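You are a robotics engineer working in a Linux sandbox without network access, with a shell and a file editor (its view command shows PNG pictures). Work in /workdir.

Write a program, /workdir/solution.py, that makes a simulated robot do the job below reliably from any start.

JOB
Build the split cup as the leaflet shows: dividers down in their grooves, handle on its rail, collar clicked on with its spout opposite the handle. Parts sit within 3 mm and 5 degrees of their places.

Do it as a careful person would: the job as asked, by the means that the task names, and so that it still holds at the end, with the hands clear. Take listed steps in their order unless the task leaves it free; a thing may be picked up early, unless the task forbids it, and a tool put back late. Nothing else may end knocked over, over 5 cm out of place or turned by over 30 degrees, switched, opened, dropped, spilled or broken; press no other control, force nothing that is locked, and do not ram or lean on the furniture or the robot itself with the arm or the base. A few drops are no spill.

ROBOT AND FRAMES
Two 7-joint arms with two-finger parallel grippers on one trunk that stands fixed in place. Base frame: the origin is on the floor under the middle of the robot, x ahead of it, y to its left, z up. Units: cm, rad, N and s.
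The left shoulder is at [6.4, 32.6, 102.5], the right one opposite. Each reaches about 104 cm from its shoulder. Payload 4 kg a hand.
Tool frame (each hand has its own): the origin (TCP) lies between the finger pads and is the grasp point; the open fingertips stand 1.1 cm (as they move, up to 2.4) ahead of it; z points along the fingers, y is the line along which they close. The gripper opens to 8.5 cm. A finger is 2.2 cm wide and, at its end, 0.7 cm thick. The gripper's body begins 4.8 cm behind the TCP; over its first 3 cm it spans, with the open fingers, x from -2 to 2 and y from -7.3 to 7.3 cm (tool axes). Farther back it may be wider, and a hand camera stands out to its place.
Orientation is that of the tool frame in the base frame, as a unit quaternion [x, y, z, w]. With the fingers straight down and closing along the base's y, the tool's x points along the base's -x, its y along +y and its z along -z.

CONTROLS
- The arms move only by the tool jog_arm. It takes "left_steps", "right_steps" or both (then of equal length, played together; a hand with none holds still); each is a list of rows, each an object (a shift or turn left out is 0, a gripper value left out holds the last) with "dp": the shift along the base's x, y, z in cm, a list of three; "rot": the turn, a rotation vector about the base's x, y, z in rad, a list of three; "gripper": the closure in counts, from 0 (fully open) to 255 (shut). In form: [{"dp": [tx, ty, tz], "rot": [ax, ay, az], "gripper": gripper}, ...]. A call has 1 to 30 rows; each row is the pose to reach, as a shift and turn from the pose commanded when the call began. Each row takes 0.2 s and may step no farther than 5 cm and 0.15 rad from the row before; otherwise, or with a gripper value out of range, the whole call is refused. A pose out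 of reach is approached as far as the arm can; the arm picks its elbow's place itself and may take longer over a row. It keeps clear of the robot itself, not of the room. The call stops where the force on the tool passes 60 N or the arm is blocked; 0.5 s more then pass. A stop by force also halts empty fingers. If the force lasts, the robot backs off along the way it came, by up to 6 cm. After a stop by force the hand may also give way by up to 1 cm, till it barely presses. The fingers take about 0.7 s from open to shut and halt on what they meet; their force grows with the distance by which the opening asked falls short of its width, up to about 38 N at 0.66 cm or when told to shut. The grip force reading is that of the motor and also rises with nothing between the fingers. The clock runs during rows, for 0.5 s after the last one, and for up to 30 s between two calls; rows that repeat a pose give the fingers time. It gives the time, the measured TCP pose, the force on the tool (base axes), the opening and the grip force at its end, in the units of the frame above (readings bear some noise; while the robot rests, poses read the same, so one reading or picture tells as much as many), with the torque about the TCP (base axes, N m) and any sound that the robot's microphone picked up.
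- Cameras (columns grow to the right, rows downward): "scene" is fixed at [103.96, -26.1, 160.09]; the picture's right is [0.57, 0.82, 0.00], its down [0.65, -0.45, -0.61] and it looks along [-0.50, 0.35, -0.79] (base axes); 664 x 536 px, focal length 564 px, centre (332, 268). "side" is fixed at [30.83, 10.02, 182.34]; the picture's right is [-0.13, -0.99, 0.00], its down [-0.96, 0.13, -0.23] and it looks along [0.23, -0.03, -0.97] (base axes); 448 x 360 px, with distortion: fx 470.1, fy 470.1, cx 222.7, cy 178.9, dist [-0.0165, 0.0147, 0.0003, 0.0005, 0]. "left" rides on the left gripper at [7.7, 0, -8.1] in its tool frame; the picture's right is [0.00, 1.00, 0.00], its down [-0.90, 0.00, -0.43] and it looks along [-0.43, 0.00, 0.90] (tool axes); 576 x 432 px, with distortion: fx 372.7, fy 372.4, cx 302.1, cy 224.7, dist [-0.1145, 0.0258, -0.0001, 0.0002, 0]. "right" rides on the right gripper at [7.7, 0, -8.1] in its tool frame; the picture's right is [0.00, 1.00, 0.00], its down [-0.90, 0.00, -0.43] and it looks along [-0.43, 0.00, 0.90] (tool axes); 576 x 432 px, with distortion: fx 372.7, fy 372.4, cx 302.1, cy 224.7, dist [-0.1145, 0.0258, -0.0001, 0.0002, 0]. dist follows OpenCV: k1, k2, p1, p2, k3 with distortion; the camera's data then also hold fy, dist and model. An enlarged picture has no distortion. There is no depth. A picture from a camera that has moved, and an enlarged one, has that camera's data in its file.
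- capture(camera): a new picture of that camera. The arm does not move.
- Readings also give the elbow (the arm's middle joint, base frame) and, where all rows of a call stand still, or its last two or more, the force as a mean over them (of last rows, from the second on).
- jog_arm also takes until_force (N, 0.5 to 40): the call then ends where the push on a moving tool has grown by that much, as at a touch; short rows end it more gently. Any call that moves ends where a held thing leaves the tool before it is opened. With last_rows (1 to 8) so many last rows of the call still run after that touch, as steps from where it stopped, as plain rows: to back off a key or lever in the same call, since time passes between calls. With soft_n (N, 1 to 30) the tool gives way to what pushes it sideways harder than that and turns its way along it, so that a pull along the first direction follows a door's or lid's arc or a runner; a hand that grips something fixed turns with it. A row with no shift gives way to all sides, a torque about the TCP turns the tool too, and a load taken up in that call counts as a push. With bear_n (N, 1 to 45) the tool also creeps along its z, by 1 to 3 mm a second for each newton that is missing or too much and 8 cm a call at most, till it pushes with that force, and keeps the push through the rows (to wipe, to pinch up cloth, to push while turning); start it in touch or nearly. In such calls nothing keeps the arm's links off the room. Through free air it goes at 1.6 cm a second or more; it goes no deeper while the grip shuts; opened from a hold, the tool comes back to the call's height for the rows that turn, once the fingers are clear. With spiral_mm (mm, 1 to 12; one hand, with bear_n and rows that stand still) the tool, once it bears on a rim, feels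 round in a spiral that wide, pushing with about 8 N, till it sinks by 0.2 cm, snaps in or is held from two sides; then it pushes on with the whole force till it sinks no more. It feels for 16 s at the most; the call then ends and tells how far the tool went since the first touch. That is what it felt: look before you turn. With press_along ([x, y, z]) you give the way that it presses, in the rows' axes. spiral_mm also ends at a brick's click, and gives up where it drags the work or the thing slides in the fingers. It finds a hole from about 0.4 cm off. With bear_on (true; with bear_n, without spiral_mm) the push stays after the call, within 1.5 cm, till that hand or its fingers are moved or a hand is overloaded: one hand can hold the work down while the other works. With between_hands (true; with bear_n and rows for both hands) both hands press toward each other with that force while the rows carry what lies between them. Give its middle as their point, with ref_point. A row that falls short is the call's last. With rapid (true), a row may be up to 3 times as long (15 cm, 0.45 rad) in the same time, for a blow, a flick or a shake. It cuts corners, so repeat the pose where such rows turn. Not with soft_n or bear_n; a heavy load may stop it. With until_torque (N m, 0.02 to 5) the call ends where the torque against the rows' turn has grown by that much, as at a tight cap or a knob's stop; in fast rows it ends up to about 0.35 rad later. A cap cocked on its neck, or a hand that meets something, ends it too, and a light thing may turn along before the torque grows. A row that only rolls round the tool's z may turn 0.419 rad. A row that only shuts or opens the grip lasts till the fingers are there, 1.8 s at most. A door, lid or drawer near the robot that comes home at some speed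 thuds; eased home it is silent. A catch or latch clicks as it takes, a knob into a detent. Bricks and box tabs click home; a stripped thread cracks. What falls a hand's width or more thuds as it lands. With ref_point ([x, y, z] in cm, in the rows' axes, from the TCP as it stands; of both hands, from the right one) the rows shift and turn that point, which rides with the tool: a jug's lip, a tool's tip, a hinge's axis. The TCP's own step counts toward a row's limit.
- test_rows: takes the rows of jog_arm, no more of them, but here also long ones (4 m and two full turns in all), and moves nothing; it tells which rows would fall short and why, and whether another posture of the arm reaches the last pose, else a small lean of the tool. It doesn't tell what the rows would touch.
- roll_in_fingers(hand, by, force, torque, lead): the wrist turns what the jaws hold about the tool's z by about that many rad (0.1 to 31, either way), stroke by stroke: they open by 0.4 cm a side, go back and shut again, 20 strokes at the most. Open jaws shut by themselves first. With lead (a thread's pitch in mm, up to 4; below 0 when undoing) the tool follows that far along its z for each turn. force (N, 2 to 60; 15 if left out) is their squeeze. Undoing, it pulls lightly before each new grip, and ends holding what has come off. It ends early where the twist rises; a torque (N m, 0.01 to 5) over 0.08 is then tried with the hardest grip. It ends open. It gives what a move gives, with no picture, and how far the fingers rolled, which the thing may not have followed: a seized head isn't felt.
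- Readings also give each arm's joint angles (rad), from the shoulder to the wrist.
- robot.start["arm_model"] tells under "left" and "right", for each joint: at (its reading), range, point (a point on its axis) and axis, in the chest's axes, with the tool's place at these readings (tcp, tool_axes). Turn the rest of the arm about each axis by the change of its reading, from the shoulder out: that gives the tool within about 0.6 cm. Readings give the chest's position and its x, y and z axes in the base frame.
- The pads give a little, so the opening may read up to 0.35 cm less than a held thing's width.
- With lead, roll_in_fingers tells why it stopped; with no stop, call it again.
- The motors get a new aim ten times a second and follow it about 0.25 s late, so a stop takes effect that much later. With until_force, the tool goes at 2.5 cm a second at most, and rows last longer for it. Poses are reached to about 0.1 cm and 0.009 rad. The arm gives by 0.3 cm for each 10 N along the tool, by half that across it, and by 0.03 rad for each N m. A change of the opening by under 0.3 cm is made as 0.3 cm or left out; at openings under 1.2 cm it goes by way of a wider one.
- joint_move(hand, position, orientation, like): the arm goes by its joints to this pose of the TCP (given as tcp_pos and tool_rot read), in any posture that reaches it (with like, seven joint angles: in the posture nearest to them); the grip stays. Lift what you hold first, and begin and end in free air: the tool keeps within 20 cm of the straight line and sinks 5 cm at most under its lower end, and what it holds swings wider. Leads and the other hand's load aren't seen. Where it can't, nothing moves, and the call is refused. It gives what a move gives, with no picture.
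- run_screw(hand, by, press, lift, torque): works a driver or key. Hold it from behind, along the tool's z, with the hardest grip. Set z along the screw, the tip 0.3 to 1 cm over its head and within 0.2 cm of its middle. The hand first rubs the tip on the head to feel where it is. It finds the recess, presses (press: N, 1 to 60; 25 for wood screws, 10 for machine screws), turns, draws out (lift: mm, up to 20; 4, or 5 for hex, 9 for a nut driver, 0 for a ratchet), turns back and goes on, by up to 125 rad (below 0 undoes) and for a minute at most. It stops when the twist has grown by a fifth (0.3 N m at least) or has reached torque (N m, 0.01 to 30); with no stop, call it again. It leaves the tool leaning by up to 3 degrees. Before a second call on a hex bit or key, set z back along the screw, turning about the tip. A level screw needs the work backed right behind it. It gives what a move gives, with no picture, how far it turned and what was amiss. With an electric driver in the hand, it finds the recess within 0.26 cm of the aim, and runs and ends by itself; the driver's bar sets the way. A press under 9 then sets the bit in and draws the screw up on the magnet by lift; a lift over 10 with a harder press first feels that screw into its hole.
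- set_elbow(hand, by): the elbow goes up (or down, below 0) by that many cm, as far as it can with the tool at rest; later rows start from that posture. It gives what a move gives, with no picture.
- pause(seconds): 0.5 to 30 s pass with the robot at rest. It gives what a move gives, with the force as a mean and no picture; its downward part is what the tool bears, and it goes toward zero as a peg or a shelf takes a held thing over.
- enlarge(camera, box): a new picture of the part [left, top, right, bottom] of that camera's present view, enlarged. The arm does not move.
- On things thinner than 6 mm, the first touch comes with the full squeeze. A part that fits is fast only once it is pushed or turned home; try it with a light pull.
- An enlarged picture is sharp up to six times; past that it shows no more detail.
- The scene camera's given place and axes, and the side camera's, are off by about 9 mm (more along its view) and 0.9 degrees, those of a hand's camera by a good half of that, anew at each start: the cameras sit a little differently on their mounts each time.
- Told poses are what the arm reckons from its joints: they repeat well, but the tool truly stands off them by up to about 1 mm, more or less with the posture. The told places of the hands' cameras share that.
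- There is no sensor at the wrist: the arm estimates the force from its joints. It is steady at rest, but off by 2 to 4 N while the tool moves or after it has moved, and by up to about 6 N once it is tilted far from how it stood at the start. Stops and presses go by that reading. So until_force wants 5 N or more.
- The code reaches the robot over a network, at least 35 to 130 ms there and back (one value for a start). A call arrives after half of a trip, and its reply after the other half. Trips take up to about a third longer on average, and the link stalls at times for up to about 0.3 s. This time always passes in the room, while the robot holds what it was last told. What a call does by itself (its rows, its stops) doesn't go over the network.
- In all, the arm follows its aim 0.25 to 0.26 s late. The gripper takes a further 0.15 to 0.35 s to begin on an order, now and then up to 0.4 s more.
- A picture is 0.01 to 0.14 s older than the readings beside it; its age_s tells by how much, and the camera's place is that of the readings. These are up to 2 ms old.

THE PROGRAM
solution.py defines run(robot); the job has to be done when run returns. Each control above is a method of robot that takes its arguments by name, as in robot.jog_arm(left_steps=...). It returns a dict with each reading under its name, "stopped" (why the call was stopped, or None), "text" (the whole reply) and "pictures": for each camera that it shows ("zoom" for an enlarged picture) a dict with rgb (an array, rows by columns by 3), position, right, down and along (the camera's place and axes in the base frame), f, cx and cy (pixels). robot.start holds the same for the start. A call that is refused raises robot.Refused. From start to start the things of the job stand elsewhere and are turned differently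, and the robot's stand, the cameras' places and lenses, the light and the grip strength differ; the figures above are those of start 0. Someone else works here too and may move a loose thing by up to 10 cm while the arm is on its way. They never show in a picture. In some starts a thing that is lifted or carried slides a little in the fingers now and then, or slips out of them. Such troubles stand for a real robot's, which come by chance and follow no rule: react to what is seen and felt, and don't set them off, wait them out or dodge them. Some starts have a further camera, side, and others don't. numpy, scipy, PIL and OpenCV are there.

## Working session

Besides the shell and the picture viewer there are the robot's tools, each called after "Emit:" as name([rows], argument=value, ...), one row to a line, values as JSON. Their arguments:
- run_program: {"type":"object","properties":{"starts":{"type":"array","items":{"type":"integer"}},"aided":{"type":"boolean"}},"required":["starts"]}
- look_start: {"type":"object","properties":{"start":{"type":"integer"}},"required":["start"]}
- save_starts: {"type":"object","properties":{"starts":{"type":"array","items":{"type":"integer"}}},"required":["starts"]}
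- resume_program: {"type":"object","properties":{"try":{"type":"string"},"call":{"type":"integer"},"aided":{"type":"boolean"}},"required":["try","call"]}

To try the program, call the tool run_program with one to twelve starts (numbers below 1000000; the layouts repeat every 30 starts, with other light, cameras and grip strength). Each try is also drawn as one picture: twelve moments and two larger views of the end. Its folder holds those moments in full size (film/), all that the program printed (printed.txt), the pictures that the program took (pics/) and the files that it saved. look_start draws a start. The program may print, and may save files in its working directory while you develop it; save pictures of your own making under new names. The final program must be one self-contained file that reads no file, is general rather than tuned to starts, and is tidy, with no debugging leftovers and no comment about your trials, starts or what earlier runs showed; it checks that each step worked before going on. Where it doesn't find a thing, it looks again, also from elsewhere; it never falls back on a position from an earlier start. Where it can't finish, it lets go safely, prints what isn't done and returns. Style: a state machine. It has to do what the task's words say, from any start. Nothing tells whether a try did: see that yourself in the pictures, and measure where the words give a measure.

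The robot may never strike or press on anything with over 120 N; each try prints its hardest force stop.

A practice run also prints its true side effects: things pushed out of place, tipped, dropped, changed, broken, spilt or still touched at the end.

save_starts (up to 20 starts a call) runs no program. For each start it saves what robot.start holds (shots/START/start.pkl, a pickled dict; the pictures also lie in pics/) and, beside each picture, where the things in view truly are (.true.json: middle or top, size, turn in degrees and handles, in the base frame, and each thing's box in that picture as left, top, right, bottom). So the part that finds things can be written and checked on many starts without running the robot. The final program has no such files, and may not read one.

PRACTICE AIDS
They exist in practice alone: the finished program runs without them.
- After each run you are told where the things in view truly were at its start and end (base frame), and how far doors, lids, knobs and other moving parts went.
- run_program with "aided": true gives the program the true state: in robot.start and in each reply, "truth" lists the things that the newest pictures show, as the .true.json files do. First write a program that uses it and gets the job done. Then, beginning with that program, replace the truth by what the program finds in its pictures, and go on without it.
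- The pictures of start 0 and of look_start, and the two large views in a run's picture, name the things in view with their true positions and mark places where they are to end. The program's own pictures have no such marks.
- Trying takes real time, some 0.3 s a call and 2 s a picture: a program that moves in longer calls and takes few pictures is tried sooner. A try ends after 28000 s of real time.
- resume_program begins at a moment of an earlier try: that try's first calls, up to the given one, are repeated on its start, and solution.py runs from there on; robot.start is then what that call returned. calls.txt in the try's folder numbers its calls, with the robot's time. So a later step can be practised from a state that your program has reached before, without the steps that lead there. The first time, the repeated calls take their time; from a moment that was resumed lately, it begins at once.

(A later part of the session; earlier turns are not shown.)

```bash
cd /workdir && sed -n 1,350p src/i_job.py
```

```text
# ---------------------------------------------------------------- the job

SURVEY_POSES = ((45, 0, 114, 0), (56, 14, 112, 0), (50, 30, 114, 15))  # x, y outward, z, heading
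CUP_VIEWS = ((30, 25, 34), (70, 5, 28), (115, 15, 25), (170, -25, 22), (220, 0, 23),
             (270, 10, 21), (315, 28, 28))  # heading from the bearing, pitch, distance
PART_VIEWS = ((28, 27), (60, 2), (125, 10), (-35, 15))  # heading from the part's face, pitch
RAIL_HEADING = rad(-115)
ABOVE, HOVER, PINCH_DEPTH, MOST_SLIDE = 3.0, 0.5, 1.2, 2.0
TOUCH = 7.0
PROBES = ((0, 0), (0, 0.13), (0, -0.13), (0.11, 0), (-0.11, 0), (0, 0.25), (0, -0.25))
FINE, NEAR, ROUGH, WIDE = (0.2, 0.1), (0.4, 0.2, 0.1), (0.6, 0.4, 0.2), (1.5, 0.8, 0.4, 0.2, 0.1)
HELD_GUESSES = ((0, 0, FINE), (0, 0, NEAR), (0.6, 0, NEAR), (1.2, 0, NEAR), (0, 0, WIDE),  # sunk, swung
                *((sunk, swung, WIDE) for sunk in (0.5, 1.7, 3) for swung in (0, 18, -18)))
PRESS_STEP, PRESS_DEPTH = 0.2, 3.0
HELD_SPREAD = (0.6, 0.05, 0.6, 0.015, 0.2, 0.015)
SLID = (0.5, 0.5, 0.08, 1e-4, 1e-4, 1e-4)
NUDGED = (0.15, 0.15, 0.08, 1e-4, 1e-4, 0.02)
LOOSE = (0.2, 0.2, 0.2, 0.02, 0.02, 0.02)
TABLE_LEVELS, CUP_LEVELS = (0, 0.45, 0.9, 2.0, 3.3), np.arange(0.4, 11.5, 0.7)  # where a part may rest
PATIENCE = 20  # setbacks and detours
MISHAPS = (Setback, ValueError, IndexError, TypeError)  # the latter arise from pictures that show too little


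class Goal(NamedTuple):
    """A pose to take a thing to, and how awkward it is to go on from there."""

    frame: np.ndarray
    twin: np.ndarray = None  # how the thing is turned in its seat; None if this is not its seat
    cost: float = 0.0


class Plan(NamedTuple):
    """Which arm takes a thing by which grasp, and where to."""

    arm: Arm
    grasp: Grasp
    goal: Goal
    cost: float


def cheapest(plans):
    return min((plan for plan in plans if plan and plan.cost < math.inf),
               key=lambda plan: plan.cost, default=None)


class Job:
    """The state machine: each state is a method that returns the next one."""

    def __init__(self, robot):
        self.link = Link(robot)
        self.bench = Bench(self.link)
        self.cup = self.bench.cup
        self.overview = []
        self.calibrated = []
        self.thing = self.plan = None
        self.views = []
        self.surveys = 0
        self.patience = PATIENCE

    def run(self):
        state = self.unfold
        while state and self.patience > 0:
            note("STATE", state.__name__, self.thing and self.thing.name, "t", self.link.readings["t"])
            try:
                state = state()
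            except MISHAPS as setback:
                note("" if isinstance(setback, Setback) else "CRASH " + _tb.format_exc())
                print(f"setback in {state.__name__}: {setback}")
                state, self.patience = self.recover, self.patience - 1
        if state:
            self.give_up()

    def holders(self):
        return [arm for arm in self.bench.arms if arm.load]

    def free_arms(self):
        return [arm for arm in self.bench.arms if not arm.load]

    @staticmethod
    def nearest(thing, arms):
        return min(arms, key=lambda arm: math.dist(thing.centre, arm.shoulder))

    # ---- getting to know the bench

    def unfold(self):
        for arm in self.bench.arms:
            arm.unfold()
        return self.survey

    def survey(self):
        """Takes wide pictures from high up and finds the leaflet, the cup and the parts."""
        bench, views = self.bench, []
        aside = np.array([2, -3, 1]) * (self.surveys % 3)
        self.surveys += 1
        for arm in self.free_arms():
            bench.make_way(arm)
            arm.grip(OPEN)
            for *place, heading in SURVEY_POSES:
                place = (place + aside) * (1, arm.side, 1)
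                bench.travel(arm, tool_down(place, rad(heading) * arm.side, rad(13)))
                views.append(bench.view(arm))
        bench.leaflet = bench.leaflet or find_leaflet(
            [(a, b) for a, b in itertools.pairwise(views) if a.mount is b.mount])
        if bench.leaflet is None:
            raise Setback("the leaflet was not found")
        bench.set_cup(self.find_cup(views))
        if not self.calibrated:
            bench.table = self.cup.frame[2, 3]
        self.overview = views if len(views) > len(SURVEY_POSES) else []
        self.map_bench()
        return self.inspect if self.nearest(self.cup, self.free_arms()) in self.calibrated else self.calibrate

    def find_cup(self, views):
        """Roughly where the cup stands, told by its rim or by the collar that covers it."""
        bench, collar, last_seen = self.bench, self.bench.collar, self.cup.frame
        tables = np.array([bench.table] if self.calibrated else TABLE_HEIGHTS)
        grid = Grid((35, -50), (self.leaflet_foot(tables.mean()), 50), 0.2)
        score, rim = find_rim(views, grid, tables + CUP_HEIGHT)
        note("rim", score, rim)
        if score > 0.2:
            return pose(rim - UP * CUP_HEIGHT, (0, 0, 0) if last_seen is None else rotvec(last_seen))
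        if self.thing not in bench.parts:
            raise Setback("the cup was not found")
        grid = Grid(self.cup.centre - 12, self.cup.centre + 12, 0.5)
        score, frame = search(collar.shape, collar.tint, [shift(z=bench.table) @ collar.seat], views, grid)[0]
        note("collar on cup", score, desc(frame), off(collar, frame))
        return frame @ inverse(collar.seat) if self.thing is collar and score > 0.58 else last_seen

    def leaflet_foot(self, z):
        normal, offset = self.bench.leaflet
        return -(offset + normal[2] * z) / normal[0]

    def map_bench(self, known=()):
        """Finds the table's edge, the boards and, roughly, the loose parts in the overview."""
        bench, views = self.bench, self.overview
        if not views:
            return
        foot = self.leaflet_foot(bench.table)
        bench.edge = find_table_edge(views, Grid((foot - 35, -25), (foot - 12, 35), 0.4), bench.table)
        grid = bench.grid = Grid((bench.edge, -60), (foot, 60), 0.5)
        masks = [tint_mask(view, "wood").astype(np.float32) for view in views]
        wood = grid.blend(views, masks, bench.table + BOARD_THICKNESS, doubt=0.1) > 0.35
        bench.wood = fill_boards(wood)
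        for tint in dict.fromkeys(part.tint for part in bench.parts):
            self.find_loose([part for part in bench.parts
                             if part.tint == tint and not part.seated and part not in known])
        if self.thing not in bench.parts:
            bench.slots = [pose(part.frame[:3, 3], UP * heading_of(part.frame[:3, 0]))
                           for part in bench.dividers if part.frame is not None]
        note("table", bench.table, "edge", bench.edge, "foot", foot)

    def find_loose(self, alike):
        """Finds parts that look alike in the overview; the one nearest to the robot comes first."""
        bench, grid, frames = self.bench, self.bench.grid, []
        likely = np.where(bench.wood, 1, 0.88) * (grid.distance(self.cup.frame[:3, 3]) > 5)
        for part in alike:
            if part.missed is not None:
                likely[grid.distance(part.missed) < 5] *= 0.8
        for part in alike:
            lies = part.lies if self.thing in alike else part.lies[:2]
            rests = [part.resting(way, bench.table + 0.6) for way in lies]
            score, frame = search(part.shape, part.tint, rests, self.overview, grid, likely)[0]
            likely *= grid.distance(apply(frame, part.middle)) > 5
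            frames += [frame] * (score > 0.37)
            note("coarse", part.name, round(score, 2), desc(frame), off(part, frame))
        for part, frame in itertools.zip_longest(alike, sorted(frames, key=lambda found: found[0, 3])):
            part.frame = frame

    def calibrate(self):
        """Goes round the empty cup with a hand's camera, to measure it and how that camera sits."""
        bench, cup, views = self.bench, self.cup, []
        arm = self.nearest(cup, [arm for arm in bench.arms if arm not in self.calibrated])
        bench.make_way(arm)
        for standpoint in CUP_VIEWS:
            views.append(self.look_at_cup(arm, *standpoint, margin=1.5))
            bench.block(views, [])
            centre_on_rim(views[-1], cup.frame)
            frame, _ = fit(bench.cup_model(RIM), views, cup.frame, UNTURNED, ROUGH, mount=arm.mount)
            agreement = fit(bench.cup_model(RIM), views[-1:], frame, SLID, FINE)[1]
            note("view", round(agreement, 2), desc(frame), mdesc(arm.mount.error))
            if agreement < 0.5:
                arm.mount.error = np.eye(4)
                raise Setback("the cup is not where it was")
            bench.set_cup(frame)
        self.measure_cup(views, arm.mount)
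        bench.table = cup.frame[2, 3]
        self.calibrated.append(arm)
        self.map_bench()
        return self.choose

    def inspect(self):
        """Measures the cup anew from close by, and sees whether the part in work is in or on it."""
        bench, cup, part = self.bench, self.cup, self.thing
        arm = self.nearest(cup, self.free_arms())
        bench.make_way(arm)
        views = self.views = [self.look_at_cup(arm, *standpoint, margin=4) for standpoint in CUP_VIEWS[:3]]
        missing = part in bench.parts and not self.holders()
        if missing:
            part.seated, part.frame = False, None
            self.measure_loose(part, cup.centre)
        bench.block(views, bench.bodies(but=(cup,)))
        frame, agreement = best_fit([fit(model, views, cup.frame, UNTURNED, ROUGH)
                                     for model in (bench.cup_model(RIM)[:1], bench.cup_model(RIM))])
        note("inspect", round(agreement, 2), desc(frame))
        if agreement < 0.45:
            raise Setback("the cup is not where it was")
        bench.set_cup(frame)
        self.measure_cup(views)
        on_cup = missing and (self.settle(part, views) or part.frame is not None)
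        self.map_bench(known=[part] if on_cup else [])
        return self.choose

    def look_at_cup(self, arm, turn, pitch, distance, margin):
        heading = arm.bearing(self.cup.centre) + arm.side * rad(turn)
        return self.bench.look(arm, self.cup, heading, rad(pitch), distance, margin)

    def measure_cup(self, views, mount=None):
        """Finds how the cup is turned, and then its exact pose."""
        bench, cup, groups = self.bench, self.cup, (RIM, RIBS)
        bench.block(views, [(cup.shape, cup.frame)])
        turned = best_turn(bench.cup_model(RIBS, RAIL), cup.frame, views)
        turned, _ = best_fit([bench.fit_cup(views, turned @ spin(z=turn), groups, UPRIGHT, (0.15,))
                              for turn in (0, 0.05, -0.05)])
        frame, agreement = bench.fit_cup(views, turned, groups, UPRIGHT, (0.15, 0.1), mount=mount)
        note("mount", views[0].mount is bench.arms[0].mount and "left" or "right", mdesc(views[0].mount.error), round(agreement, 2), desc(frame), off(cup, frame))

    def settle(self, part, views):
        """Tells from the pictures whether the part sits in its place."""
        clicked = part is self.bench.collar and self.link.snapped
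        part.seated = self.bench.shows_seated(views, part) or clicked
        self.bench.set_cup(self.cup.frame)
        return part.seated

    # ---- deciding what comes next

    def choose(self):
        bench, cup, self.overview = self.bench, self.cup, []
        if self.holders():
            return self.carry
        empty = not any(part.frame is not None and bench.is_over_cup(part.centre) for part in bench.parts)
        if cup.seat is None or (empty and any(np.greater(apart(cup.frame, cup.seat), (3, rad(20))))):
            self.thing = cup
            return self.plan_cup
        if len(self.calibrated) < 2:
            return self.calibrate
        self.thing = next((part for part in bench.parts if not part.seated), bench.collar)
        if not self.thing.seated:
            return self.locate
        return self.finish if self.link.snapped else self.press

    def plan_cup(self):
        """Picks a bare spot that both arms reach well, with the rail toward the robot."""
        bench = self.bench
        spots, room = bench.level_spots(6.5, but=(self.cup,))
        if len(spots) == 0:
            raise Setback("there is no free spot for the cup")
        reach = np.max([np.linalg.norm(spots - arm.shoulder, axis=1) for arm in bench.arms], 0)
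        self.cup.seat = pose(spots[np.argmin(reach + 2 * np.maximum(0, 12 - room))], (0, 0, RAIL_HEADING))
        self.plan = self.best_plan(self.cup, self.calibrated, [Goal(self.cup.seat)], rise=1.5)
        if self.plan is None:
            raise Setback("the cup is out of reach")
        self.views = []
        return self.pick

    def locate(self):
        """Measures the part from close by and plans how to take it."""
        bench, part = self.bench, self.thing
        if part.frame is None:
            raise Setback(f"the {part.name} was not found")
        arm = self.nearest(part, bench.arms)
        bench.make_way(arm)
        bearing, self.views = arm.bearing(part.centre), []
        face = wrap(2 * (heading_of(part.frame[:3, 1]) - bearing)) / 2
        for turn, pitch in PART_VIEWS:
            heading = bearing + np.clip(face, -0.4, 0.4) + arm.side * rad(turn)
            self.views = self.views[-1:] + [bench.look(arm, part, heading, rad(pitch), 26, margin=3)]
            if len(self.views) == 2 and self.measure_loose(part, part.centre):
                break
        else:
            part.missed = part.centre
            raise Setback(f"the {part.name} is not where it was")
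        restage = self.plan_hand_over if part.pinches else self.plan_standing
        self.plan = self.plan_seating(part, bench.arms) or restage(part) or self.plan_laying(part)
        if self.plan is None:
            raise Setback(f"the {part.name} cannot be taken as it lies")
        return self.pick

    def guess_poses(self, part, centre):
        """The likeliest poses of the part near this point in the latest close views."""
        bench, views, guesses = self.bench, self.views, []
        levels, reach = (CUP_LEVELS, 4.5) if bench.is_over_cup(centre) else (TABLE_LEVELS, 3)
        rests = [part.resting(way, bench.table + z) for way in part.lies for z in levels]
        for _, frame in search(part.shape, part.tint, rests, views, Grid(centre - reach, centre + reach, 0.2)):
            if len(guesses) < 10 and all(part.turn_between(frame, guess) > rad(20) for guess in guesses):
                guesses.append(frame)
        if part is not bench.collar:
            return guesses
        tilts = [np.eye(4)] + [pose(UP * 0.4, rad(10) * toward(rad(way))) for way in range(0, 360, 60)]
        ring, _ = best_fit([fit([Edges(part.shape, (BODY,))], views, guesses[0] @ tilt, TILTED,
                                (1.0, 0.7, 0.4, 0.2)) for tilt in tilts])
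        return [best_turn([Edges(part.shape, groups)], ring, views, 2.5) for groups in ((SPOUT,), None)] + [ring]

    def measure_loose(self, part, centre):
        """Fits the part, near this point, to the latest close views. Returns whether they show it."""
        taken, fits = [other.centre for other in self.bench.parts if other.seated], [(None, 0)]
        for guess in self.guess_poses(part, centre):
            for wide in ((), (1.0,)):
                frame, agreement = fit(part.model, self.views, guess, FREE, wide + (0.6, 0.4, 0.2, 0.1))
                if all(math.dist(apply(frame, part.middle), place) > 0.7 for place in taken):
                    fits.append((frame, agreement))
            if best_fit(fits)[1] > 0.8:
                break
        frame, agreement = best_fit(fits)
        note("loose", part.name, [round(f[1], 2) for f in fits[1:]], agreement and desc(frame), agreement and off(part, frame))
        if agreement < 0.72:
            return False
        part.frame = max((frame @ twin for twin in part.twins), key=lambda twin: twin[2, 2])
        return True

    def effort(self, arm, thing, frames, opening):
        """How awkward these tool poses are; infinite if one is out of reach or not clear."""
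        strain = max(arm.strain(frame) for frame in frames)
        if strain > 1:
            return math.inf
        room = self.bench.clearance(arm, frames, opening, but=(thing,))
        return 4 * strain ** 2 + max(0, 0.6 - room) if room > 0.05 else math.inf

    def best_plan(self, thing, arms, goals, rise, source=None, grasps=None):
        """The easiest way to take the thing from the source to one of the goals, or None."""
        bench, best = self.bench, None
        source = thing.frame if source is None else source
        lift = shift(z=bench.lift_height(thing, source))
        for arm, grasp in itertools.product(arms, thing.grasps if grasps is None else grasps):
            take = source @ grasp.frame
            if take[2, 2] > -0.3 or arm.strain(take) > 1:
                continue
            ends = [(goal, [shift(z=z) @ goal.frame @ grasp.held for z in (0, rise)]) for goal in goals]
            ends = [(goal, poses) for goal, poses in ends
                    if poses[0][2, 2] < -0.3 and max(map(arm.strain, poses)) <= 1]
            approach = [take, take @ shift(z=-BACK_OFF)]
            if not ends or (bench.other(arm).load and bench.separation(arm, approach, grasp.opening)[0] < 0.3):
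                continue
            cost = grasp.cost + self.effort(arm, thing, [*approach, lift @ take], grasp.opening)
            if cost < (best.cost if best else math.inf):
                best = cheapest([best] + [
                    Plan(arm, grasp, goal, cost + goal.cost + self.effort(arm, thing, poses, grasp.width))
                    for goal, poses in ends])
        return best

    def plan_seating(self, part, arms, source=None):
```

```bash
cd /workdir && sed -n 351,700p src/i_job.py
```

```text
        seats = [Goal(self.cup.frame @ shift(z=part.drop) @ part.seat @ twin, twin) for twin in part.twins]
        return self.best_plan(part, arms, seats, part.entry + ABOVE, source)

    def stages(self, part, arms, frames):
        """As goals, those of the poses from which one of these arms can take the part to its seat."""
        plans = [self.plan_seating(part, arms, frame) for frame in frames]
        return [Goal(frame, cost=plan.cost) for frame, plan in zip(frames, plans) if plan]

    def free_spots(self, part):
        """A few level spots near the part, in reach and with room round them, the best first."""
        bench = self.bench
        spots, room = bench.level_spots(np.ptp(part.box[:, 0]) / 2 + 2, but=(part,), on_wood=True)
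        reach = np.max([np.linalg.norm(spots - arm.shoulder, axis=1) for arm in bench.arms], 0)
        worth = reach + np.linalg.norm(spots - part.centre, axis=1) + 3 * np.maximum(0, 11 - room)
        return spots[np.argsort(worth)][:60:12]

    def plan_standing(self, part):
        """A plan to stand the part on a free spot from which it can be taken to its seat."""
        arms, lying = self.bench.arms, part.frame
        for x, y, z in self.free_spots(part):
            goals = self.stages(part, arms, [shift(x, y) @ part.resting(spin(z=rad(turn)), z)
                                             for turn in range(0, 360, 30)])
            plans = [self.best_plan(part, arms, goals, ABOVE, lying @ twin) for twin in part.twins]
            for twin, plan in zip(part.twins, plans):
                if plan and plan is cheapest(plans):
                    part.frame = lying @ twin
                    return plan
        return None

    def plan_hand_over(self, part):
        """A plan to lift the fallen part and hold its tab out to the other hand, close by."""
        bench, (x, y, _) = self.bench, part.centre
        if not self.best_plan(part, bench.arms, [Goal(part.frame)], 0, grasps=part.pinches):
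            return None
        spots = [np.array([max(x, bench.edge + 8), y, bench.table + 1]), *self.free_spots(part)]
        places = [spot + UP * height for spot in spots for height in (5, 8, 11, 15)]
        for place in sorted(places, key=lambda place: math.dist(place, part.centre) + place[2]):
            plans = []
            for taker in bench.arms:
                frames = [pose(place, UP * rad(turn) * taker.side) @ spin(y=rad(45)) @ spin(z=rad(face))
                          @ shift(z=-3) for turn in (65, 90, 115) for face in (90, -90, 0, 180)]
                goals = [goal._replace(cost=goal.cost + 2 * apart(goal.frame, part.frame)[1])
                         for goal in self.stages(part, [taker], frames)]
                plans.append(self.best_plan(part, [bench.other(taker)], goals, ABOVE, grasps=part.pinches))
            if cheapest(plans):
                return cheapest(plans)
        return None

    def plan_laying(self, part):
        """A plan to take the hemmed-in part by its ends and lay it down on a free spot."""
        goals = [Goal(shift(x, y) @ part.resting(spin(z=rad(turn)) @ spin(x=rad(tilt)), z), cost=rank)
                 for rank, (x, y, z) in enumerate(self.free_spots(part))
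                 for turn in range(0, 360, 45) for tilt in (90, -90)]
        return self.best_plan(part, self.bench.arms, goals, ABOVE, grasps=part.end_pinches)

    # ---- moving a thing

    def pick(self):
        """Takes the thing, from where it rests or out of the other hand."""
        bench, thing, arm, grasp = self.bench, self.thing, self.plan.arm, self.plan.grasp
        note("plan", arm.name, round(self.plan.cost, 2), "grasp", mdesc(grasp.frame), "goal", desc(self.plan.goal.frame))
        other, pinch = bench.other(arm), grasp not in thing.grasps
        grasp.cost += 1.5  # should this grasp fail, another one is preferred
        if not other.load:
            bench.make_way(arm)
        arm.grip(grasp.opening)
        bench.travel(arm, thing.frame @ grasp.frame @ shift(z=-BACK_OFF))
        self.confirm(arm, thing)
        take = thing.frame @ grasp.frame
        arm.move(take @ shift(z=-BACK_OFF))
        if arm.feel(take, TOUCH) and not pinch:
            arm.back_off()
            raise Setback(f"the fingers met something on their way to the {thing.name}")
        if pinch:
            met = arm.feel(take @ shift(z=PINCH_DEPTH), TOUCH - 1, pace=0.15)
            note("pinch", met, mdesc(inverse(take) @ arm.frame), arm.gap, arm.reading("wrist_force"))
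        arm.grip(grasp.width - 1.3 if pinch else SHUT)
        note("gripped", arm.gap, arm.reading("gripper_force"), arm.reading("wrist_force"), mdesc(inverse(take) @ arm.frame))
        if not max(0.5 * grasp.width, grasp.width - 1) < arm.gap < grasp.width + 0.6:
            arm.grip(grasp.opening)
            arm.back_off()
            raise Setback(f"the fingers did not close on the {thing.name}")
        arm.load, arm.grasp, arm.taken_from = thing, grasp, thing.frame
        arm.least_gap = max(arm.gap / 3, pinch * (grasp.width - 1))
        arm.in_hand = inverse(grasp.held @ inverse(take) @ arm.frame if pinch else grasp.held)
        if other.load:
            other.release()
        else:
            arm.move(shift(z=bench.lift_height(thing, thing.frame)) @ arm.aim, pace=0.7)
        note("lifted", arm.gap, arm.reading("wrist_force"))
        return self.carry

    def confirm(self, arm, thing):
        """Measures the thing once more, with the camera of the hand that is about to take it."""
        bench, is_cup = self.bench, thing is self.cup
        view = bench.view(arm, surround(apply(thing.frame, thing.outline), 1.0))
        model = bench.cup_model(RIM, RIBS) if is_cup else thing.model
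        for earlier in self.views:
            earlier.looseness = 3.0
        frame, _ = fit(model, self.views + [view], thing.frame, NUDGED if is_cup else LOOSE, (0.4, 0.2, 0.1))
        agreement = agreement_at(model, [view], frame)
        note("before grasp", round(agreement, 2), mdesc(inverse(thing.frame) @ frame), off(thing, frame))
        if agreement < 0.4:
            raise Setback(f"the {thing.name} has been moved")
        thing.frame = frame

    def carry(self):
        if self.plan.goal.twin is not None:
            return self.align
        return self.hand_over if self.plan.grasp in self.thing.pinches else self.set_down

    def set_down(self):
        self.put(self.plan.arm, self.plan.goal.frame)
        self.patience -= 1
        return self.choose

    def put(self, arm, frame):
        """Sets what the hand holds down at this pose."""
        bench, thing, target = self.bench, arm.load, frame @ inverse(arm.in_hand)
        bench.make_way(arm)
        bench.travel(arm, bench.holding_over(arm, frame))
        met = arm.feel(shift(z=-0.4) @ target, TOUCH - 1, pace=0.25)
        note("set down", met, mdesc(inverse(frame) @ thing.frame), arm.gap)
        arm.release()
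        thing.frame = frame

    def hand_over(self):
        """Holds the part out to the other hand and plans how that one takes it to its seat."""
        bench, part, giver = self.bench, self.thing, self.plan.arm
        bench.travel(giver, self.plan.goal.frame @ inverse(giver.in_hand))
        self.views = [bench.view(giver, surround(apply(part.frame, part.outline), 1.5))]
        self.measure_held(giver, self.views)
        self.plan = self.plan_seating(part, [bench.other(giver)])
        if self.plan is None:
            raise Setback(f"the {part.name} cannot be handed over")
        return self.pick

    def sight_cup(self, arm, part):
        """Measures the cup anew with both cameras; returns their pictures of it and the part."""
        bench, cup = self.bench, self.cup
        points = np.vstack([apply(cup.frame, cup.shape.points[cup.shape.groups == OUTER_RIM]),
                            apply(part.frame, part.outline)])
        views = [bench.view(a, surround(points, 0.8)) for a in (arm, bench.other(arm))]
        views[1].looseness = 3.0
        before, groups = shift(z=bench.table - cup.frame[2, 3]) @ cup.frame, (RIM, RIBS, RAIL)
        slid, _ = fit(bench.cup_model(RIM), views, before, SLID, (0.9, 0.5))
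        guess, _ = best_fit([bench.fit_cup(views, guess, groups, NUDGED, (0.25, 0.15)) for guess in (before, slid)])
        frame, agreement = bench.fit_cup(views, guess, groups, NUDGED, (0.15, 0.1), register=True)
        note("cup", round(agreement, 2), mdesc(inverse(before) @ frame), off(cup, frame))
        if agreement < 0.3:
            bench.set_cup(before)
            raise Setback("the cup has been moved")
        return views

    def over_seat(self, height):
        """The pose of the part in work this far above its seat."""
        return self.cup.frame @ shift(z=height) @ self.thing.seat @ self.plan.goal.twin

    def align(self):
        """Holds the part just over its seat while the other hand's camera watches from the side."""
        bench, part, arm = self.bench, self.thing, self.plan.arm
        bench.make_way(arm)
        bench.travel(arm, self.over_seat(part.entry + ABOVE) @ inverse(arm.in_hand))
        self.watch(bench.other(arm), part)
        self.measure_held(arm, self.sight_cup(arm, part))
        aside = pose(self.cup.frame[:3, 0] * part.standoff)
        arm.move(aside @ self.over_seat(part.entry + ABOVE) @ inverse(arm.in_hand))
        if arm.feel(aside @ self.over_seat(part.entry + HOVER) @ inverse(arm.in_hand), TOUCH):
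            raise Setback(f"the {part.name} met something above its seat")
        for _ in range(4):
            self.measure_held(arm, self.sight_cup(arm, part))
            hover = self.over_seat(part.entry + HOVER)
            distance, angle = apart(hover, part.frame)
            arm.move(hover @ inverse(arm.in_hand), pace=0.5)
            if distance < 0.2 and angle < 0.03:
                return self.insert
        raise Setback(f"the {part.name} does not come to rest over its seat")

    def measure_held(self, arm, views):
        """Measures the part in the fingers, where it may have slid."""
        part, pivot, fits = arm.load, inverse(arm.in_hand), []
        for sunk, swung, spans in HELD_GUESSES:
            guess = shift(z=-sunk) @ arm.frame @ spin(y=rad(swung)) @ arm.in_hand
            fits.append(fit(part.model, views, guess, HELD_SPREAD, spans, pivot))
            if len(fits) > 2 and best_fit(fits)[1] > 0.8:
                break
        frame, agreement = best_fit(fits)
        note("held", round(agreement, 2), "moved", mdesc(inverse(part.frame) @ frame), "to seat", self.plan.goal.twin is not None and mdesc(inverse(self.over_seat(0)) @ frame), off(part, frame), [round(f[1], 2) for f in fits])
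        if agreement < 0.55:
            raise Setback(f"the {part.name} is not seen in the fingers")
        part.frame, arm.in_hand = frame, inverse(arm.frame) @ frame
        if apart(inverse(arm.in_hand), arm.grasp.held)[0] > MOST_SLIDE and part not in self.bench.dividers:
            raise Setback(f"the {part.name} has slid too far in the fingers")

    def watch(self, arm, part):
        bench, cup = self.bench, self.cup
        entry = cup.frame @ shift(z=part.entry) @ part.seat
        points = apply(entry, part.outline[part.outline[:, 2] < 3])
        across = min((heading_of(k * cup.frame[:3, 1]) for k in (1, -1)), key=abs)
        heading = (across + arm.bearing(cup.centre)) / 2
        arm.grip(OPEN)
        bench.face(arm, points, heading, rad(32), 27, but=(cup, *bench.parts))

    def insert(self):
        """Feels the part into its place, trying a little to the side where it lands on an edge."""
        part, arm = self.thing, self.plan.arm

        def tool_at(height, aside):
            return pose(self.cup.frame[:3, :2] @ aside) @ self.over_seat(height) @ inverse(arm.in_hand)

        def short_of(height, aside, force, pace):
            met = arm.feel(tool_at(height, aside), force, pace)
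            note("lower", round(height, 2), aside, met, mdesc(inverse(self.over_seat(0)) @ part.frame), arm.reading("wrist_force"), arm.reading("wrist_torque"))
            return part.frame[2, 3] - self.over_seat(height)[2, 3]

        self.link.snapped = False
        for probe in PROBES:
            arm.move(tool_at(part.entry + HOVER, probe), pace=0.5)
            if short_of(max(part.entry - 1.3, part.drop - 0.1), probe, TOUCH, 0.15) < 0.4:
                break
        else:
            raise Setback(f"the {part.name} did not enter")
        if not part.drop and all(short_of(-0.3, probe, force, 0.4) > slack for force, slack in ((10, 0.5), (15, 1.6))):
            raise Setback(f"the {part.name} did not go down")
        arm.release()
        part.seated = part is self.bench.collar
        return self.check

    def check(self):
        """Makes sure that the part sits in its place, and takes the watching arm away."""
        part, arm = self.thing, self.plan.arm
        if not self.settle(part, self.sight_cup(arm, part)):
            raise Setback(f"the {part.name} is not seen in its place")
        self.bench.make_way(arm)
        return self.choose

    def plan_press(self):
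        """A pose in the collar's frame for each hand, at opposite points of its wall."""
        bench, collar, plans = self.bench, self.bench.collar, []
        for angle in (45, 60, 90, 120, 135, 225, 240, 270, 300, 315):
            leftward, choices = collar.frame[1, :3] @ toward(rad(angle)), []
            if leftward < 0:
                continue
            for arm, side in zip(bench.arms, (0, 180)):
                choices.append(min(
                    ((touch, cost + self.effort(
                        arm, collar, [shift(z=z) @ collar.frame @ touch for z in (0, ABOVE)], SHUT))
                     for touch, cost in collar_presses(rad(angle + side))), key=lambda choice: choice[1]))
            touches, costs = zip(*choices)
            plans.append((touches, sum(costs) + 10 * (1 - leftward)))
        touches, cost = min(plans, key=lambda plan: plan[1])
        note("press plan", [round(p[1], 1) for p in plans], [mdesc(t) for t in touches])
        if cost == math.inf:
            raise Setback("the collar cannot be reached to press it home")
        return touches

    def press(self):
        """Presses the collar with both hands, at opposite sides, until it clicks."""
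        bench, collar = self.bench, self.bench.collar
        touches = self.plan_press()
        bench.withdraw()
        for arm, touch in zip(bench.arms, touches):
            arm.grip(SHUT)
            bench.travel(arm, shift(z=ABOVE) @ collar.frame @ touch)
        views = self.sight_cup(self.plan.arm, collar)
        seen, _ = fit(collar.model, views, collar.frame, NUDGED, NEAR)
        note("before press", _, mdesc(inverse(collar.frame) @ seen), off(collar, seen))
        if apart(seen, collar.frame)[1] > rad(4):
            raise Setback("the collar has turned on the cup")
        for arm, touch in zip(bench.arms, touches):
            arm.move(shift(z=HOVER) @ collar.frame @ touch, pace=1.0)
        for _ in range(round(PRESS_DEPTH / PRESS_STEP)):
            stopped = bench.lift_both(-PRESS_STEP)
            note("   press", [(mdesc(inverse(collar.frame @ t) @ a.frame), a.gap, a.reading("wrist_force")) for a, t in zip(bench.arms, touches)])
            if stopped or self.link.snapped:
                break
        for _ in range(3):
            bench.lift_both(min(4, (collar.frame @ touches[0])[2, 3] + ABOVE - bench.arms[0].aim[2, 3]))
        if not self.link.snapped:
            raise Setback("the collar did not click")
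        return self.check

    # ---- ends

    def let_go(self):
        """Lowers what a hand holds until it rests, and opens."""
        for arm in self.holders():
            arm.feel(shift(z=self.bench.table - arm.aim[2, 3]) @ arm.aim, TOUCH, pace=0.25)
            arm.release()

    def recover(self):
        """Takes the hands out of the work, to look at everything again.

        A divider held by its tab stays in the hand; anything else is put back and taken anew.
        """
        self.bench.withdraw()
        if any(arm.load not in self.bench.dividers or arm.grasp not in arm.load.grasps for arm in self.holders()):
            self.put_back()
            self.bench.withdraw()
        return self.survey

    def finish(self):
        self.bench.withdraw()
        print("the split cup is built")

    def put_back(self):
        for arm in self.holders():
            self.put(arm, arm.taken_from)

    def give_up(self):
        """Puts down what is in hand, takes the arms away and tells what is left to do."""
        for step in (self.bench.withdraw, self.put_back, self.let_go, self.bench.withdraw):
            with contextlib.suppress(*MISHAPS):
                step()
        undone = [f"{part.name} not in place" for part in self.bench.parts if not part.seated]
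        undone += ["collar not clicked on"] * (not self.link.snapped)
        print("not done:", ", ".join(undone) or "the arms are not parked")


def run(robot):
    Job(robot).run()
```

```bash
cd /workdir && ls runs | tail -5 && ls runs/040* && d=$(ls -d runs/040*/*50* 2>/dev/null); echo $d; ls $d; cat $d/printed.txt; tail -30 $d/calls.txt | cut -c1-300; ls $d/pics | tail
```

```text
040_start61
040_start62
040_start64
040_start66
040_start67
runs/040_start48:
calls.txt
film
film.png
notes.txt
pics
printed.txt
rec.pkl
solution.py

runs/040_start50:
pics
printed.txt
solution.py

runs/040_start53:
calls.txt
film
film.png
notes.txt
pics
printed.txt
rec.pkl
solution.py

runs/040_start54:
calls.txt
film
film.png
notes.txt
pics
printed.txt
rec.pkl
solution.py

runs/040_start55:
calls.txt
film
film.png
notes.txt
pics
printed.txt
rec.pkl
solution.py

runs/040_start56:
calls.txt
film
film.png
notes.txt
pics
printed.txt
rec.pkl
solution.py

runs/040_start57:
calls.txt
film
film.png
notes.txt
pics
printed.txt
rec.pkl
solution.py

runs/040_start61:
calls.txt
film
film.png
notes.txt
pics
printed.txt
rec.pkl
solution.py

runs/040_start62:
calls.txt
film
film.png
notes.txt
pics
printed.txt
rec.pkl
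solution.py

runs/040_start64:
calls.txt
film
film.png
notes.txt
pics
printed.txt
rec.pkl
solution.py

runs/040_start66:
calls.txt
film
film.png
notes.txt
pics
printed.txt
rec.pkl
solution.py

runs/040_start67:
calls.txt
film
film.png
notes.txt
pics
printed.txt
rec.pkl
solution.py

bak
dev
pics
runs
shots
solution.py
src
start0cat: /printed.txt: No such file or directory
tail: cannot open '/calls.txt' for reading: No such file or directory
ls: cannot access '/pics': No such file or directory
```

```bash
cd /workdir && cat dev/ed.py dev/replay.py dev/dbg.py dev/brief.sh dev/mkresume.py dev/inject.py; sed -n 1,200p dev/fake.py
```

```text
def sub(p,old,new,cnt=1):
    p='/workdir/src/'+p if '/' not in p else p
    s=open(p).read(); assert s.count(old)>=1,(p,old); open(p,'w').write(s.replace(old,new) if cnt==0 else s.replace(old,new,cnt))
def between(p,a,b,new):
    p='/workdir/src/'+p if '/' not in p else p
    s=open(p).read(); i=s.index(a); j=s.index(b,i) if b else len(s); open(p,'w').write(s[:i]+new+s[j:])
"""Replays a recorded try against the present sources (as long as the calls stay the same)."""
import os,pickle,glob,sys,numpy as np
from PIL import Image
class Refused(Exception): pass
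class End(BaseException): pass
class Replay:
    replay=True; Refused=Refused
    def __init__(s,run,stop=None):
        run=sorted(glob.glob(f'/workdir/runs/{run}*'),key=len)[0]
        s.start,s.log=pickle.load(open(run+'/rec.pkl','rb')); s.i=0; s.stop=stop
        n=sum(len(r['pictures']) for _,_,r in s.log if isinstance(r,dict))
        s.files=sorted(glob.glob(run+'/pics/*.png'),key=lambda f:int(f.split('/')[-1].split('_')[0]))[-n:] if n else []; k=0
        for _,_,r in s.log:
            if isinstance(r,dict):
                for p in r['pictures'].values(): p['file']=s.files[k]; k+=1
    def picture(s,n):
        p=list(s.log[n-1][2]['pictures'].values())[0]; return {**p,'rgb':np.array(Image.open(p['file']).convert('RGB'))}
    def readings(s,n):
        return next((r for _,_,r in s.log[:n][::-1] if isinstance(r,dict) and 't' in r),s.start)
    def __getattr__(s,name):
        def f(**kw):
            if s.i>=len(s.log) or s.i==s.stop: raise End('end')
            if s.log[s.i][0]!=name and os.environ.get('LOOSE'):
                if name=='jog_arm': return {**s.readings(s.i),'pictures':{}}
                if name=='test_rows': return {'text':'every row is in reach','pictures':{}}
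                j=s.i
                while j<len(s.log)-1 and s.log[j][0]!=name: j+=1
                if j-s.i<=2: s.i=j
            n,k,r=s.log[s.i]; s.i+=1
            if n!=name: raise End(f'diverged at call {s.i}: {name} for {n}')
            if isinstance(r,str): raise Refused(r)
            return {**r,'pictures':{c:s.picture(s.i) for c in r['pictures']}}
        return f
def load(*extra):
    G={}
    for f in sorted(glob.glob(os.environ.get('SRC','/workdir/src')+'/[a-z]_*.py'))+list(extra)+['/workdir/dev/tail.py']: exec(compile(open(f).read(),f,'exec'),G)
    return G
if __name__=='__main__':
    G=load(*sys.argv[3:])
    try: G['run'](Replay(sys.argv[1],int(sys.argv[2]) if len(sys.argv)>2 else None))
    except End as e: print(e)
"""python3 dev/dbg.py RUN CALL: replays up to CALL, and hooks fit() to keep its arguments."""
import sys; sys.path.insert(0,'/workdir/dev')
from replay import *
from show import show
import cv2,io,contextlib,copy
def hook(run,stop=None,quiet=True):
    G=load(); fits=[]; f0=G['fit']
    def fit(shape,views,guess,*a,**k):
        pre=[(v.told.copy(),v.mount.error.copy()) for v in views]
        r=f0(shape,views,guess,*a,**k)
        fits.append(dict(n=G['_REC'].n,shape=shape,views=list(views),guess=guess,a=a,k=k,frame=r[0],ag=r[1],pre=pre,post=[v.camera.copy() for v in views])); return r
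    G['fit']=fit; R=Replay(run,stop); J=G['Job']; i0=J.__init__
    def init(s,robot): i0(s,robot); G['job']=s
    J.__init__=init
    buf=io.StringIO()
    try:
        with contextlib.redirect_stdout(buf) if quiet else contextlib.nullcontext(): G['run'](R)
    except End as e: print(e)
    G['fit']=f0; G['out']=buf.getvalue()
    return G,fits
def overlay(G,view,shape,frames,cam=None,groups=None):
    im=view.rgb.astype(np.uint8).copy(); told=view.told
    if cam is not None: view.told=cam@np.linalg.inv(view.mount.error)
    for frame,col in zip(frames,((0,255,0),(255,0,0),(0,0,255))):
      for e in shape:
        p,n,i=G['visible_edges'](e,frame,view)
        for q in view.project(G['apply'](frame,p)): cv2.circle(im,(int(round(q[0]*16)),int(round(q[1]*16))),20,col,-1,cv2.LINE_AA,4)
    view.told=told
    return im
def draw(G,fits,cols=3,scale=1.0):
    ims=[];lab=[]
    for f in fits:
        for v,c in zip(f['views'],f['post']): ims.append(overlay(G,v,f['shape'],[f['frame']],c)); lab.append(f"{f['n']} {f['ag']:.2f}")
    show(ims,cols=cols,scale=scale,labels=lab)
if __name__=='__main__':
    ns=[int(x) for x in sys.argv[2].split(',')]
    G,fits=hook(sys.argv[1],max(ns))
    draw(G,[[f for f in fits if f['n']==n][-1] for n in ns],cols=int(sys.argv[3]) if len(sys.argv)>3 else 3,scale=float(sys.argv[4]) if len(sys.argv)>4 else 1.0)
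#!/bin/bash
grep -v "coarse\|^\[[0-9]*\] view\|STATE \(survey\|choose\|carry\|recover\|locate\|pick\|inspect\)\|table \|rim \|lifted\|^\[[0-9]*\] $\|\] mount\|   press\|\] cup " /workdir/runs/$1/notes.txt | python3 -c "
import sys,re
for l in sys.stdin:
    l=re.sub(r'\[(\(\d[^\]]*\))\]',lambda m:'max %s of %d'%(max(re.findall(r'[\d.]+',m[1])),m[1].count('(')),l)
    print(re.sub(' +',' ',l.rstrip())[:${2:-170}])"
"""python3 dev/mkresume.py RUN[:CALL]...: writes dev/resume.py, a shim that goes on from the first drop of these tries."""
import sys,re,pickle
table={}
for a in sys.argv[1:]:
    run,_,call=a.partition(':')
    t=open(f'/workdir/runs/{run}/notes.txt').read()
    n=int(call or re.search(r'slipped out[^\n]*\n\[(\d+)\] STATE recover',t)[1])
    seated=len([m for m in re.finditer(r'\[(\d+)\] check (?:teal|pink|handle)[a-z ]*([\d.]+)',t) if int(m[1])<=n and float(m[2])>0.5])
    s,log=pickle.load(open(f'/workdir/runs/{run}/rec.pkl','rb'))
    r=next(r for _,_,r in log[:n][::-1] if isinstance(r,dict) and 't' in r)
    slots=[([float(x) for x in m[1].split()],float(m[2])) for m in re.finditer(r'coarse \w+ divider \S+ \[(.*?)\] yaw (\S+)',t[:t.index('STATE locate')])][-4:]
    table[tuple(list(r['left_tcp_pos'])+list(r['right_tcp_pos']))]=(seated,slots,{m[1]:([float(x) for x in m[2].split()],[float(x) for x in m[3].split()]) for m in re.finditer(r'mount (\w+) t \[(.*?)\] r \[(.*?)\]',t)},[([float(x) for x in m[2].split()],float(m[3])) for m in re.finditer(r'\[(\d+)\] mount .*?r \[.*?\] \S+ \[(.*?)\] yaw (\S+)',t) if int(m[1])<=n][-1])
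    print(run,'call',n,'seated',seated, [l[:90] for l in open(f'/workdir/runs/{run}/calls.txt') if re.match(rf'\s*{n}\b',l)])
open('/workdir/dev/resume.py','w').write(f'''

# dev only: begin from a resumed try, and stop when the part in work is seated
_TABLE = {table!r}
_job_init, _choose = Job.__init__, Job.choose
def _init(self, robot):
    here = list(robot.start['left_tcp_pos']) + list(robot.start['right_tcp_pos'])
    n, slots, mounts, cup = _TABLE[min(_TABLE, key=lambda k: math.dist(k, here))]; self._n = n
    pics = {{h: robot.capture(camera=h)['pictures'][h] for h in ('left', 'right')}}
    robot.start = {{**robot.start, 'pictures': pics,
                   'arm_model': {{h: {{'point': [None, [5.6, 33.36 * k, 0.0]]}} for h, k in (('left', 1), ('right', -1))}}}}
    _job_init(self, robot)
    for d in self.bench.parts[:n]: d.seated = True
    for arm in self.bench.arms:
        arm.mount.error = pose(mounts[arm.name][0], np.radians(mounts[arm.name][1])); self.calibrated.append(arm)
    self.bench.set_cup(pose(cup[0], UP * rad(cup[1]))); self.cup.seat = self.cup.frame; self.bench.table = cup[0][2]
    self.bench.grid = Grid((45, -60), (80, 60), 0.5)
    self.thing = self.bench.parts[n]
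    self.patience = 5
    self.bench.slots = [pose(p, UP * rad(y)) for p, y in slots]
    for arm in self.bench.arms:
        if arm.aim[2, 3] < 104: arm.follow(straight(arm.aim, arm.within_reach(shift(z=104 - arm.aim[2, 3]) @ arm.aim), 2))
def choose(self):
    b = self.bench
    return self.finish if b.parts[self._n].seated and self._n < 5 else _choose(self)
Job.__init__, Job.choose = _init, choose
''')


# dev only: the hand is opened once in the middle of a carry, to practise finding a dropped part
_go = Arm.go
_drop = {}
def _go_drop(self, poses):
    if not _drop:
        seed = int(abs(self.link.robot.start['left_tcp_pos'][0] * 100 + self.link.robot.start['right_tcp_pos'][1] * 1000))
        r = np.random.default_rng(seed)
        _drop.update(name=r.choice(['teal divider', 'teal divider', 'pink divider', 'pink divider', 'handle', 'collar']), rows=int(r.integers(3, 32)), done=False)
        note('INJECT', dict(_drop))
    if self.load and self.load.name == _drop['name'] and not _drop['done']:
        if _drop['rows'] < len(poses):
            _drop['done'] = True
            k = _drop['rows']
            rows = self.rows(poses[:k + 3])
            for row in rows[f'{self.name}_steps'][max(0, k - 1):]:
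                row['gripper'] = int(np.interp(self.gap + 0.6, (0, 0.56, 1.85, 5.24, OPEN), (255, 240, 200, 100, 0)))
            self.link.call('jog_arm', **rows)
            self.aim = self.frame
            note('INJECTED at', desc(self.frame @ self.in_hand))
            self.grip(SHUT)
            self.check_load("")
            return self.move(poses[-1], 2.0)
        _drop['rows'] -= len(poses)
    return _go(self, poses)
Arm.go = _go_drop
"""Kinematic stand-in: perfect moves, survey pictures from a recorded run; stops at the first close-up."""
import sys,pickle,glob,json,numpy as np,time
sys.path.insert(0,'/workdir/dev')
from replay import load
from lay import start,layout
from PIL import Image
from scipy.spatial.transform import Rotation as Rot
class Refused(Exception): pass
class Stop(BaseException): pass
class Replay:
    Refused=Refused
    def __init__(s,run):
        s.start=start(int(run.split('start')[1])%30); s.r={k:v for k,v in s.start.items() if k not in('pictures','arm_model')}; s.r['text']=''
        s.pics=sorted(glob.glob(f'/workdir/runs/{run}/pics/*zoom.png'))[:6]
    def joint_move(s,hand,position,orientation,like):
        s.r={**s.r,hand+'_tcp_pos':position,hand+'_tool_rot':orientation,hand+'_joint angles':like,hand+'_elbow':[10,33*(1 if hand=='left' else -1),144]}; return s.r
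    def test_rows(s,**k): return {'text':'every row is in reach'}
    def set_elbow(s,**k): return s.r
    def jog_arm(s,**k):
        for h in('left','right'):
            if h+'_steps' in k:
                row=k[h+'_steps'][-1]
                s.r={**s.r,h+'_tcp_pos':np.add(s.r[h+'_tcp_pos'],row.get('dp',0)),h+'_tool_rot':(Rot.from_rotvec(row.get('rot',[0,0,0]))*Rot.from_quat(s.r[h+'_tool_rot'])).as_quat()}
        return s.r
    def enlarge(s,camera,box):
        if not s.pics: raise Stop
        f=s.pics.pop(0); p=json.load(open(f[:-3]+'json')); p['rgb']=np.array(Image.open(f).convert('RGB')); return {'text':'','pictures':{'zoom':p}}
if __name__=='__main__':
    G=load()
    try: G['run'](Replay(sys.argv[1]))
    except Stop: print('stop')
```

```bash
cd /workdir && cat runs/040_start50/printed.txt; ls -la runs/040_start50/pics | tail -8; for f in $(ls runs/040_start50/pics/*.json | tail -3); do echo $f; cat $f | head -c 600; echo; done
```

```text
setback in pick: the cup has been moved
setback in align: the teal divider has slipped out of the fingers
setback in pick: the teal divider has been moved
setback in hand_over: the teal divider is not seen in the fingers
setback in pick: the teal divider has slipped out of the fingers
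setback in pick: the teal divider has been moved
setback in recover: no clear way for the right arm to [65. 27. 87.]
setback in recover: no clear way for the right arm to [65. 27. 87.]
setback in recover: no clear way for the right arm to [65. 27. 87.]
setback in recover: no clear way for the right arm to [65. 27. 87.]
setback in recover: no clear way for the right arm to [65. 27. 87.]
setback in recover: no clear way for the right arm to [65. 27. 87.]
setback in recover: no clear way for the right arm to [65. 27. 87.]
setback in recover: no clear way for the right arm to [65. 27. 87.]
setback in recover: no clear way for the right arm to [65. 27. 87.]
setback in recover: no clear way for the right arm to [65. 27. 87.]
setback in recover: no clear way for the right arm to [65. 27. 87.]
-rw-r--r-- 1 agent agent    194 Jan  1  1970 502_zoom.json
-rw-r--r-- 1 agent agent 351343 Jan  1  1970 502_zoom.png
-rw-r--r-- 1 agent agent    196 Jan  1  1970 513_zoom.json
-rw-r--r-- 1 agent agent 388474 Jan  1  1970 513_zoom.png
-rw-r--r-- 1 agent agent    196 Jan  1  1970 524_zoom.json
-rw-r--r-- 1 agent agent 391641 Jan  1  1970 524_zoom.png
-rw-r--r-- 1 agent agent    195 Jan  1  1970 529_zoom.json
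-rw-r--r-- 1 agent agent 362351 Jan  1  1970 529_zoom.png
runs/040_start50/pics/513_zoom.json
{"position": [71.69, 18.78, 87.0], "right": [0.082, -0.5481, -0.8324], "down": [-0.831, -0.4987, 0.2465], "along": [-0.5502, 0.6715, -0.4962], "f": 670.3, "cx": 305.6, "cy": 209.3, "age_s": 0.046}
runs/040_start50/pics/524_zoom.json
{"position": [61.41, 17.98, 85.63], "right": [-0.9997, 0.0138, -0.0204], "down": [-0.0147, 0.334, 0.9425], "along": [0.0199, 0.9425, -0.3336], "f": 492.9, "cx": 209.7, "cy": 135.1, "age_s": 0.037}
runs/040_start50/pics/529_zoom.json
{"position": [61.89, 54.65, 88.84], "right": [0.9911, -0.0788, 0.108], "down": [-0.1288, -0.345, 0.9297], "along": [-0.036, -0.9354, -0.352], "f": 787.7, "cx": 274.9, "cy": 203.5, "age_s": 0.024}
```

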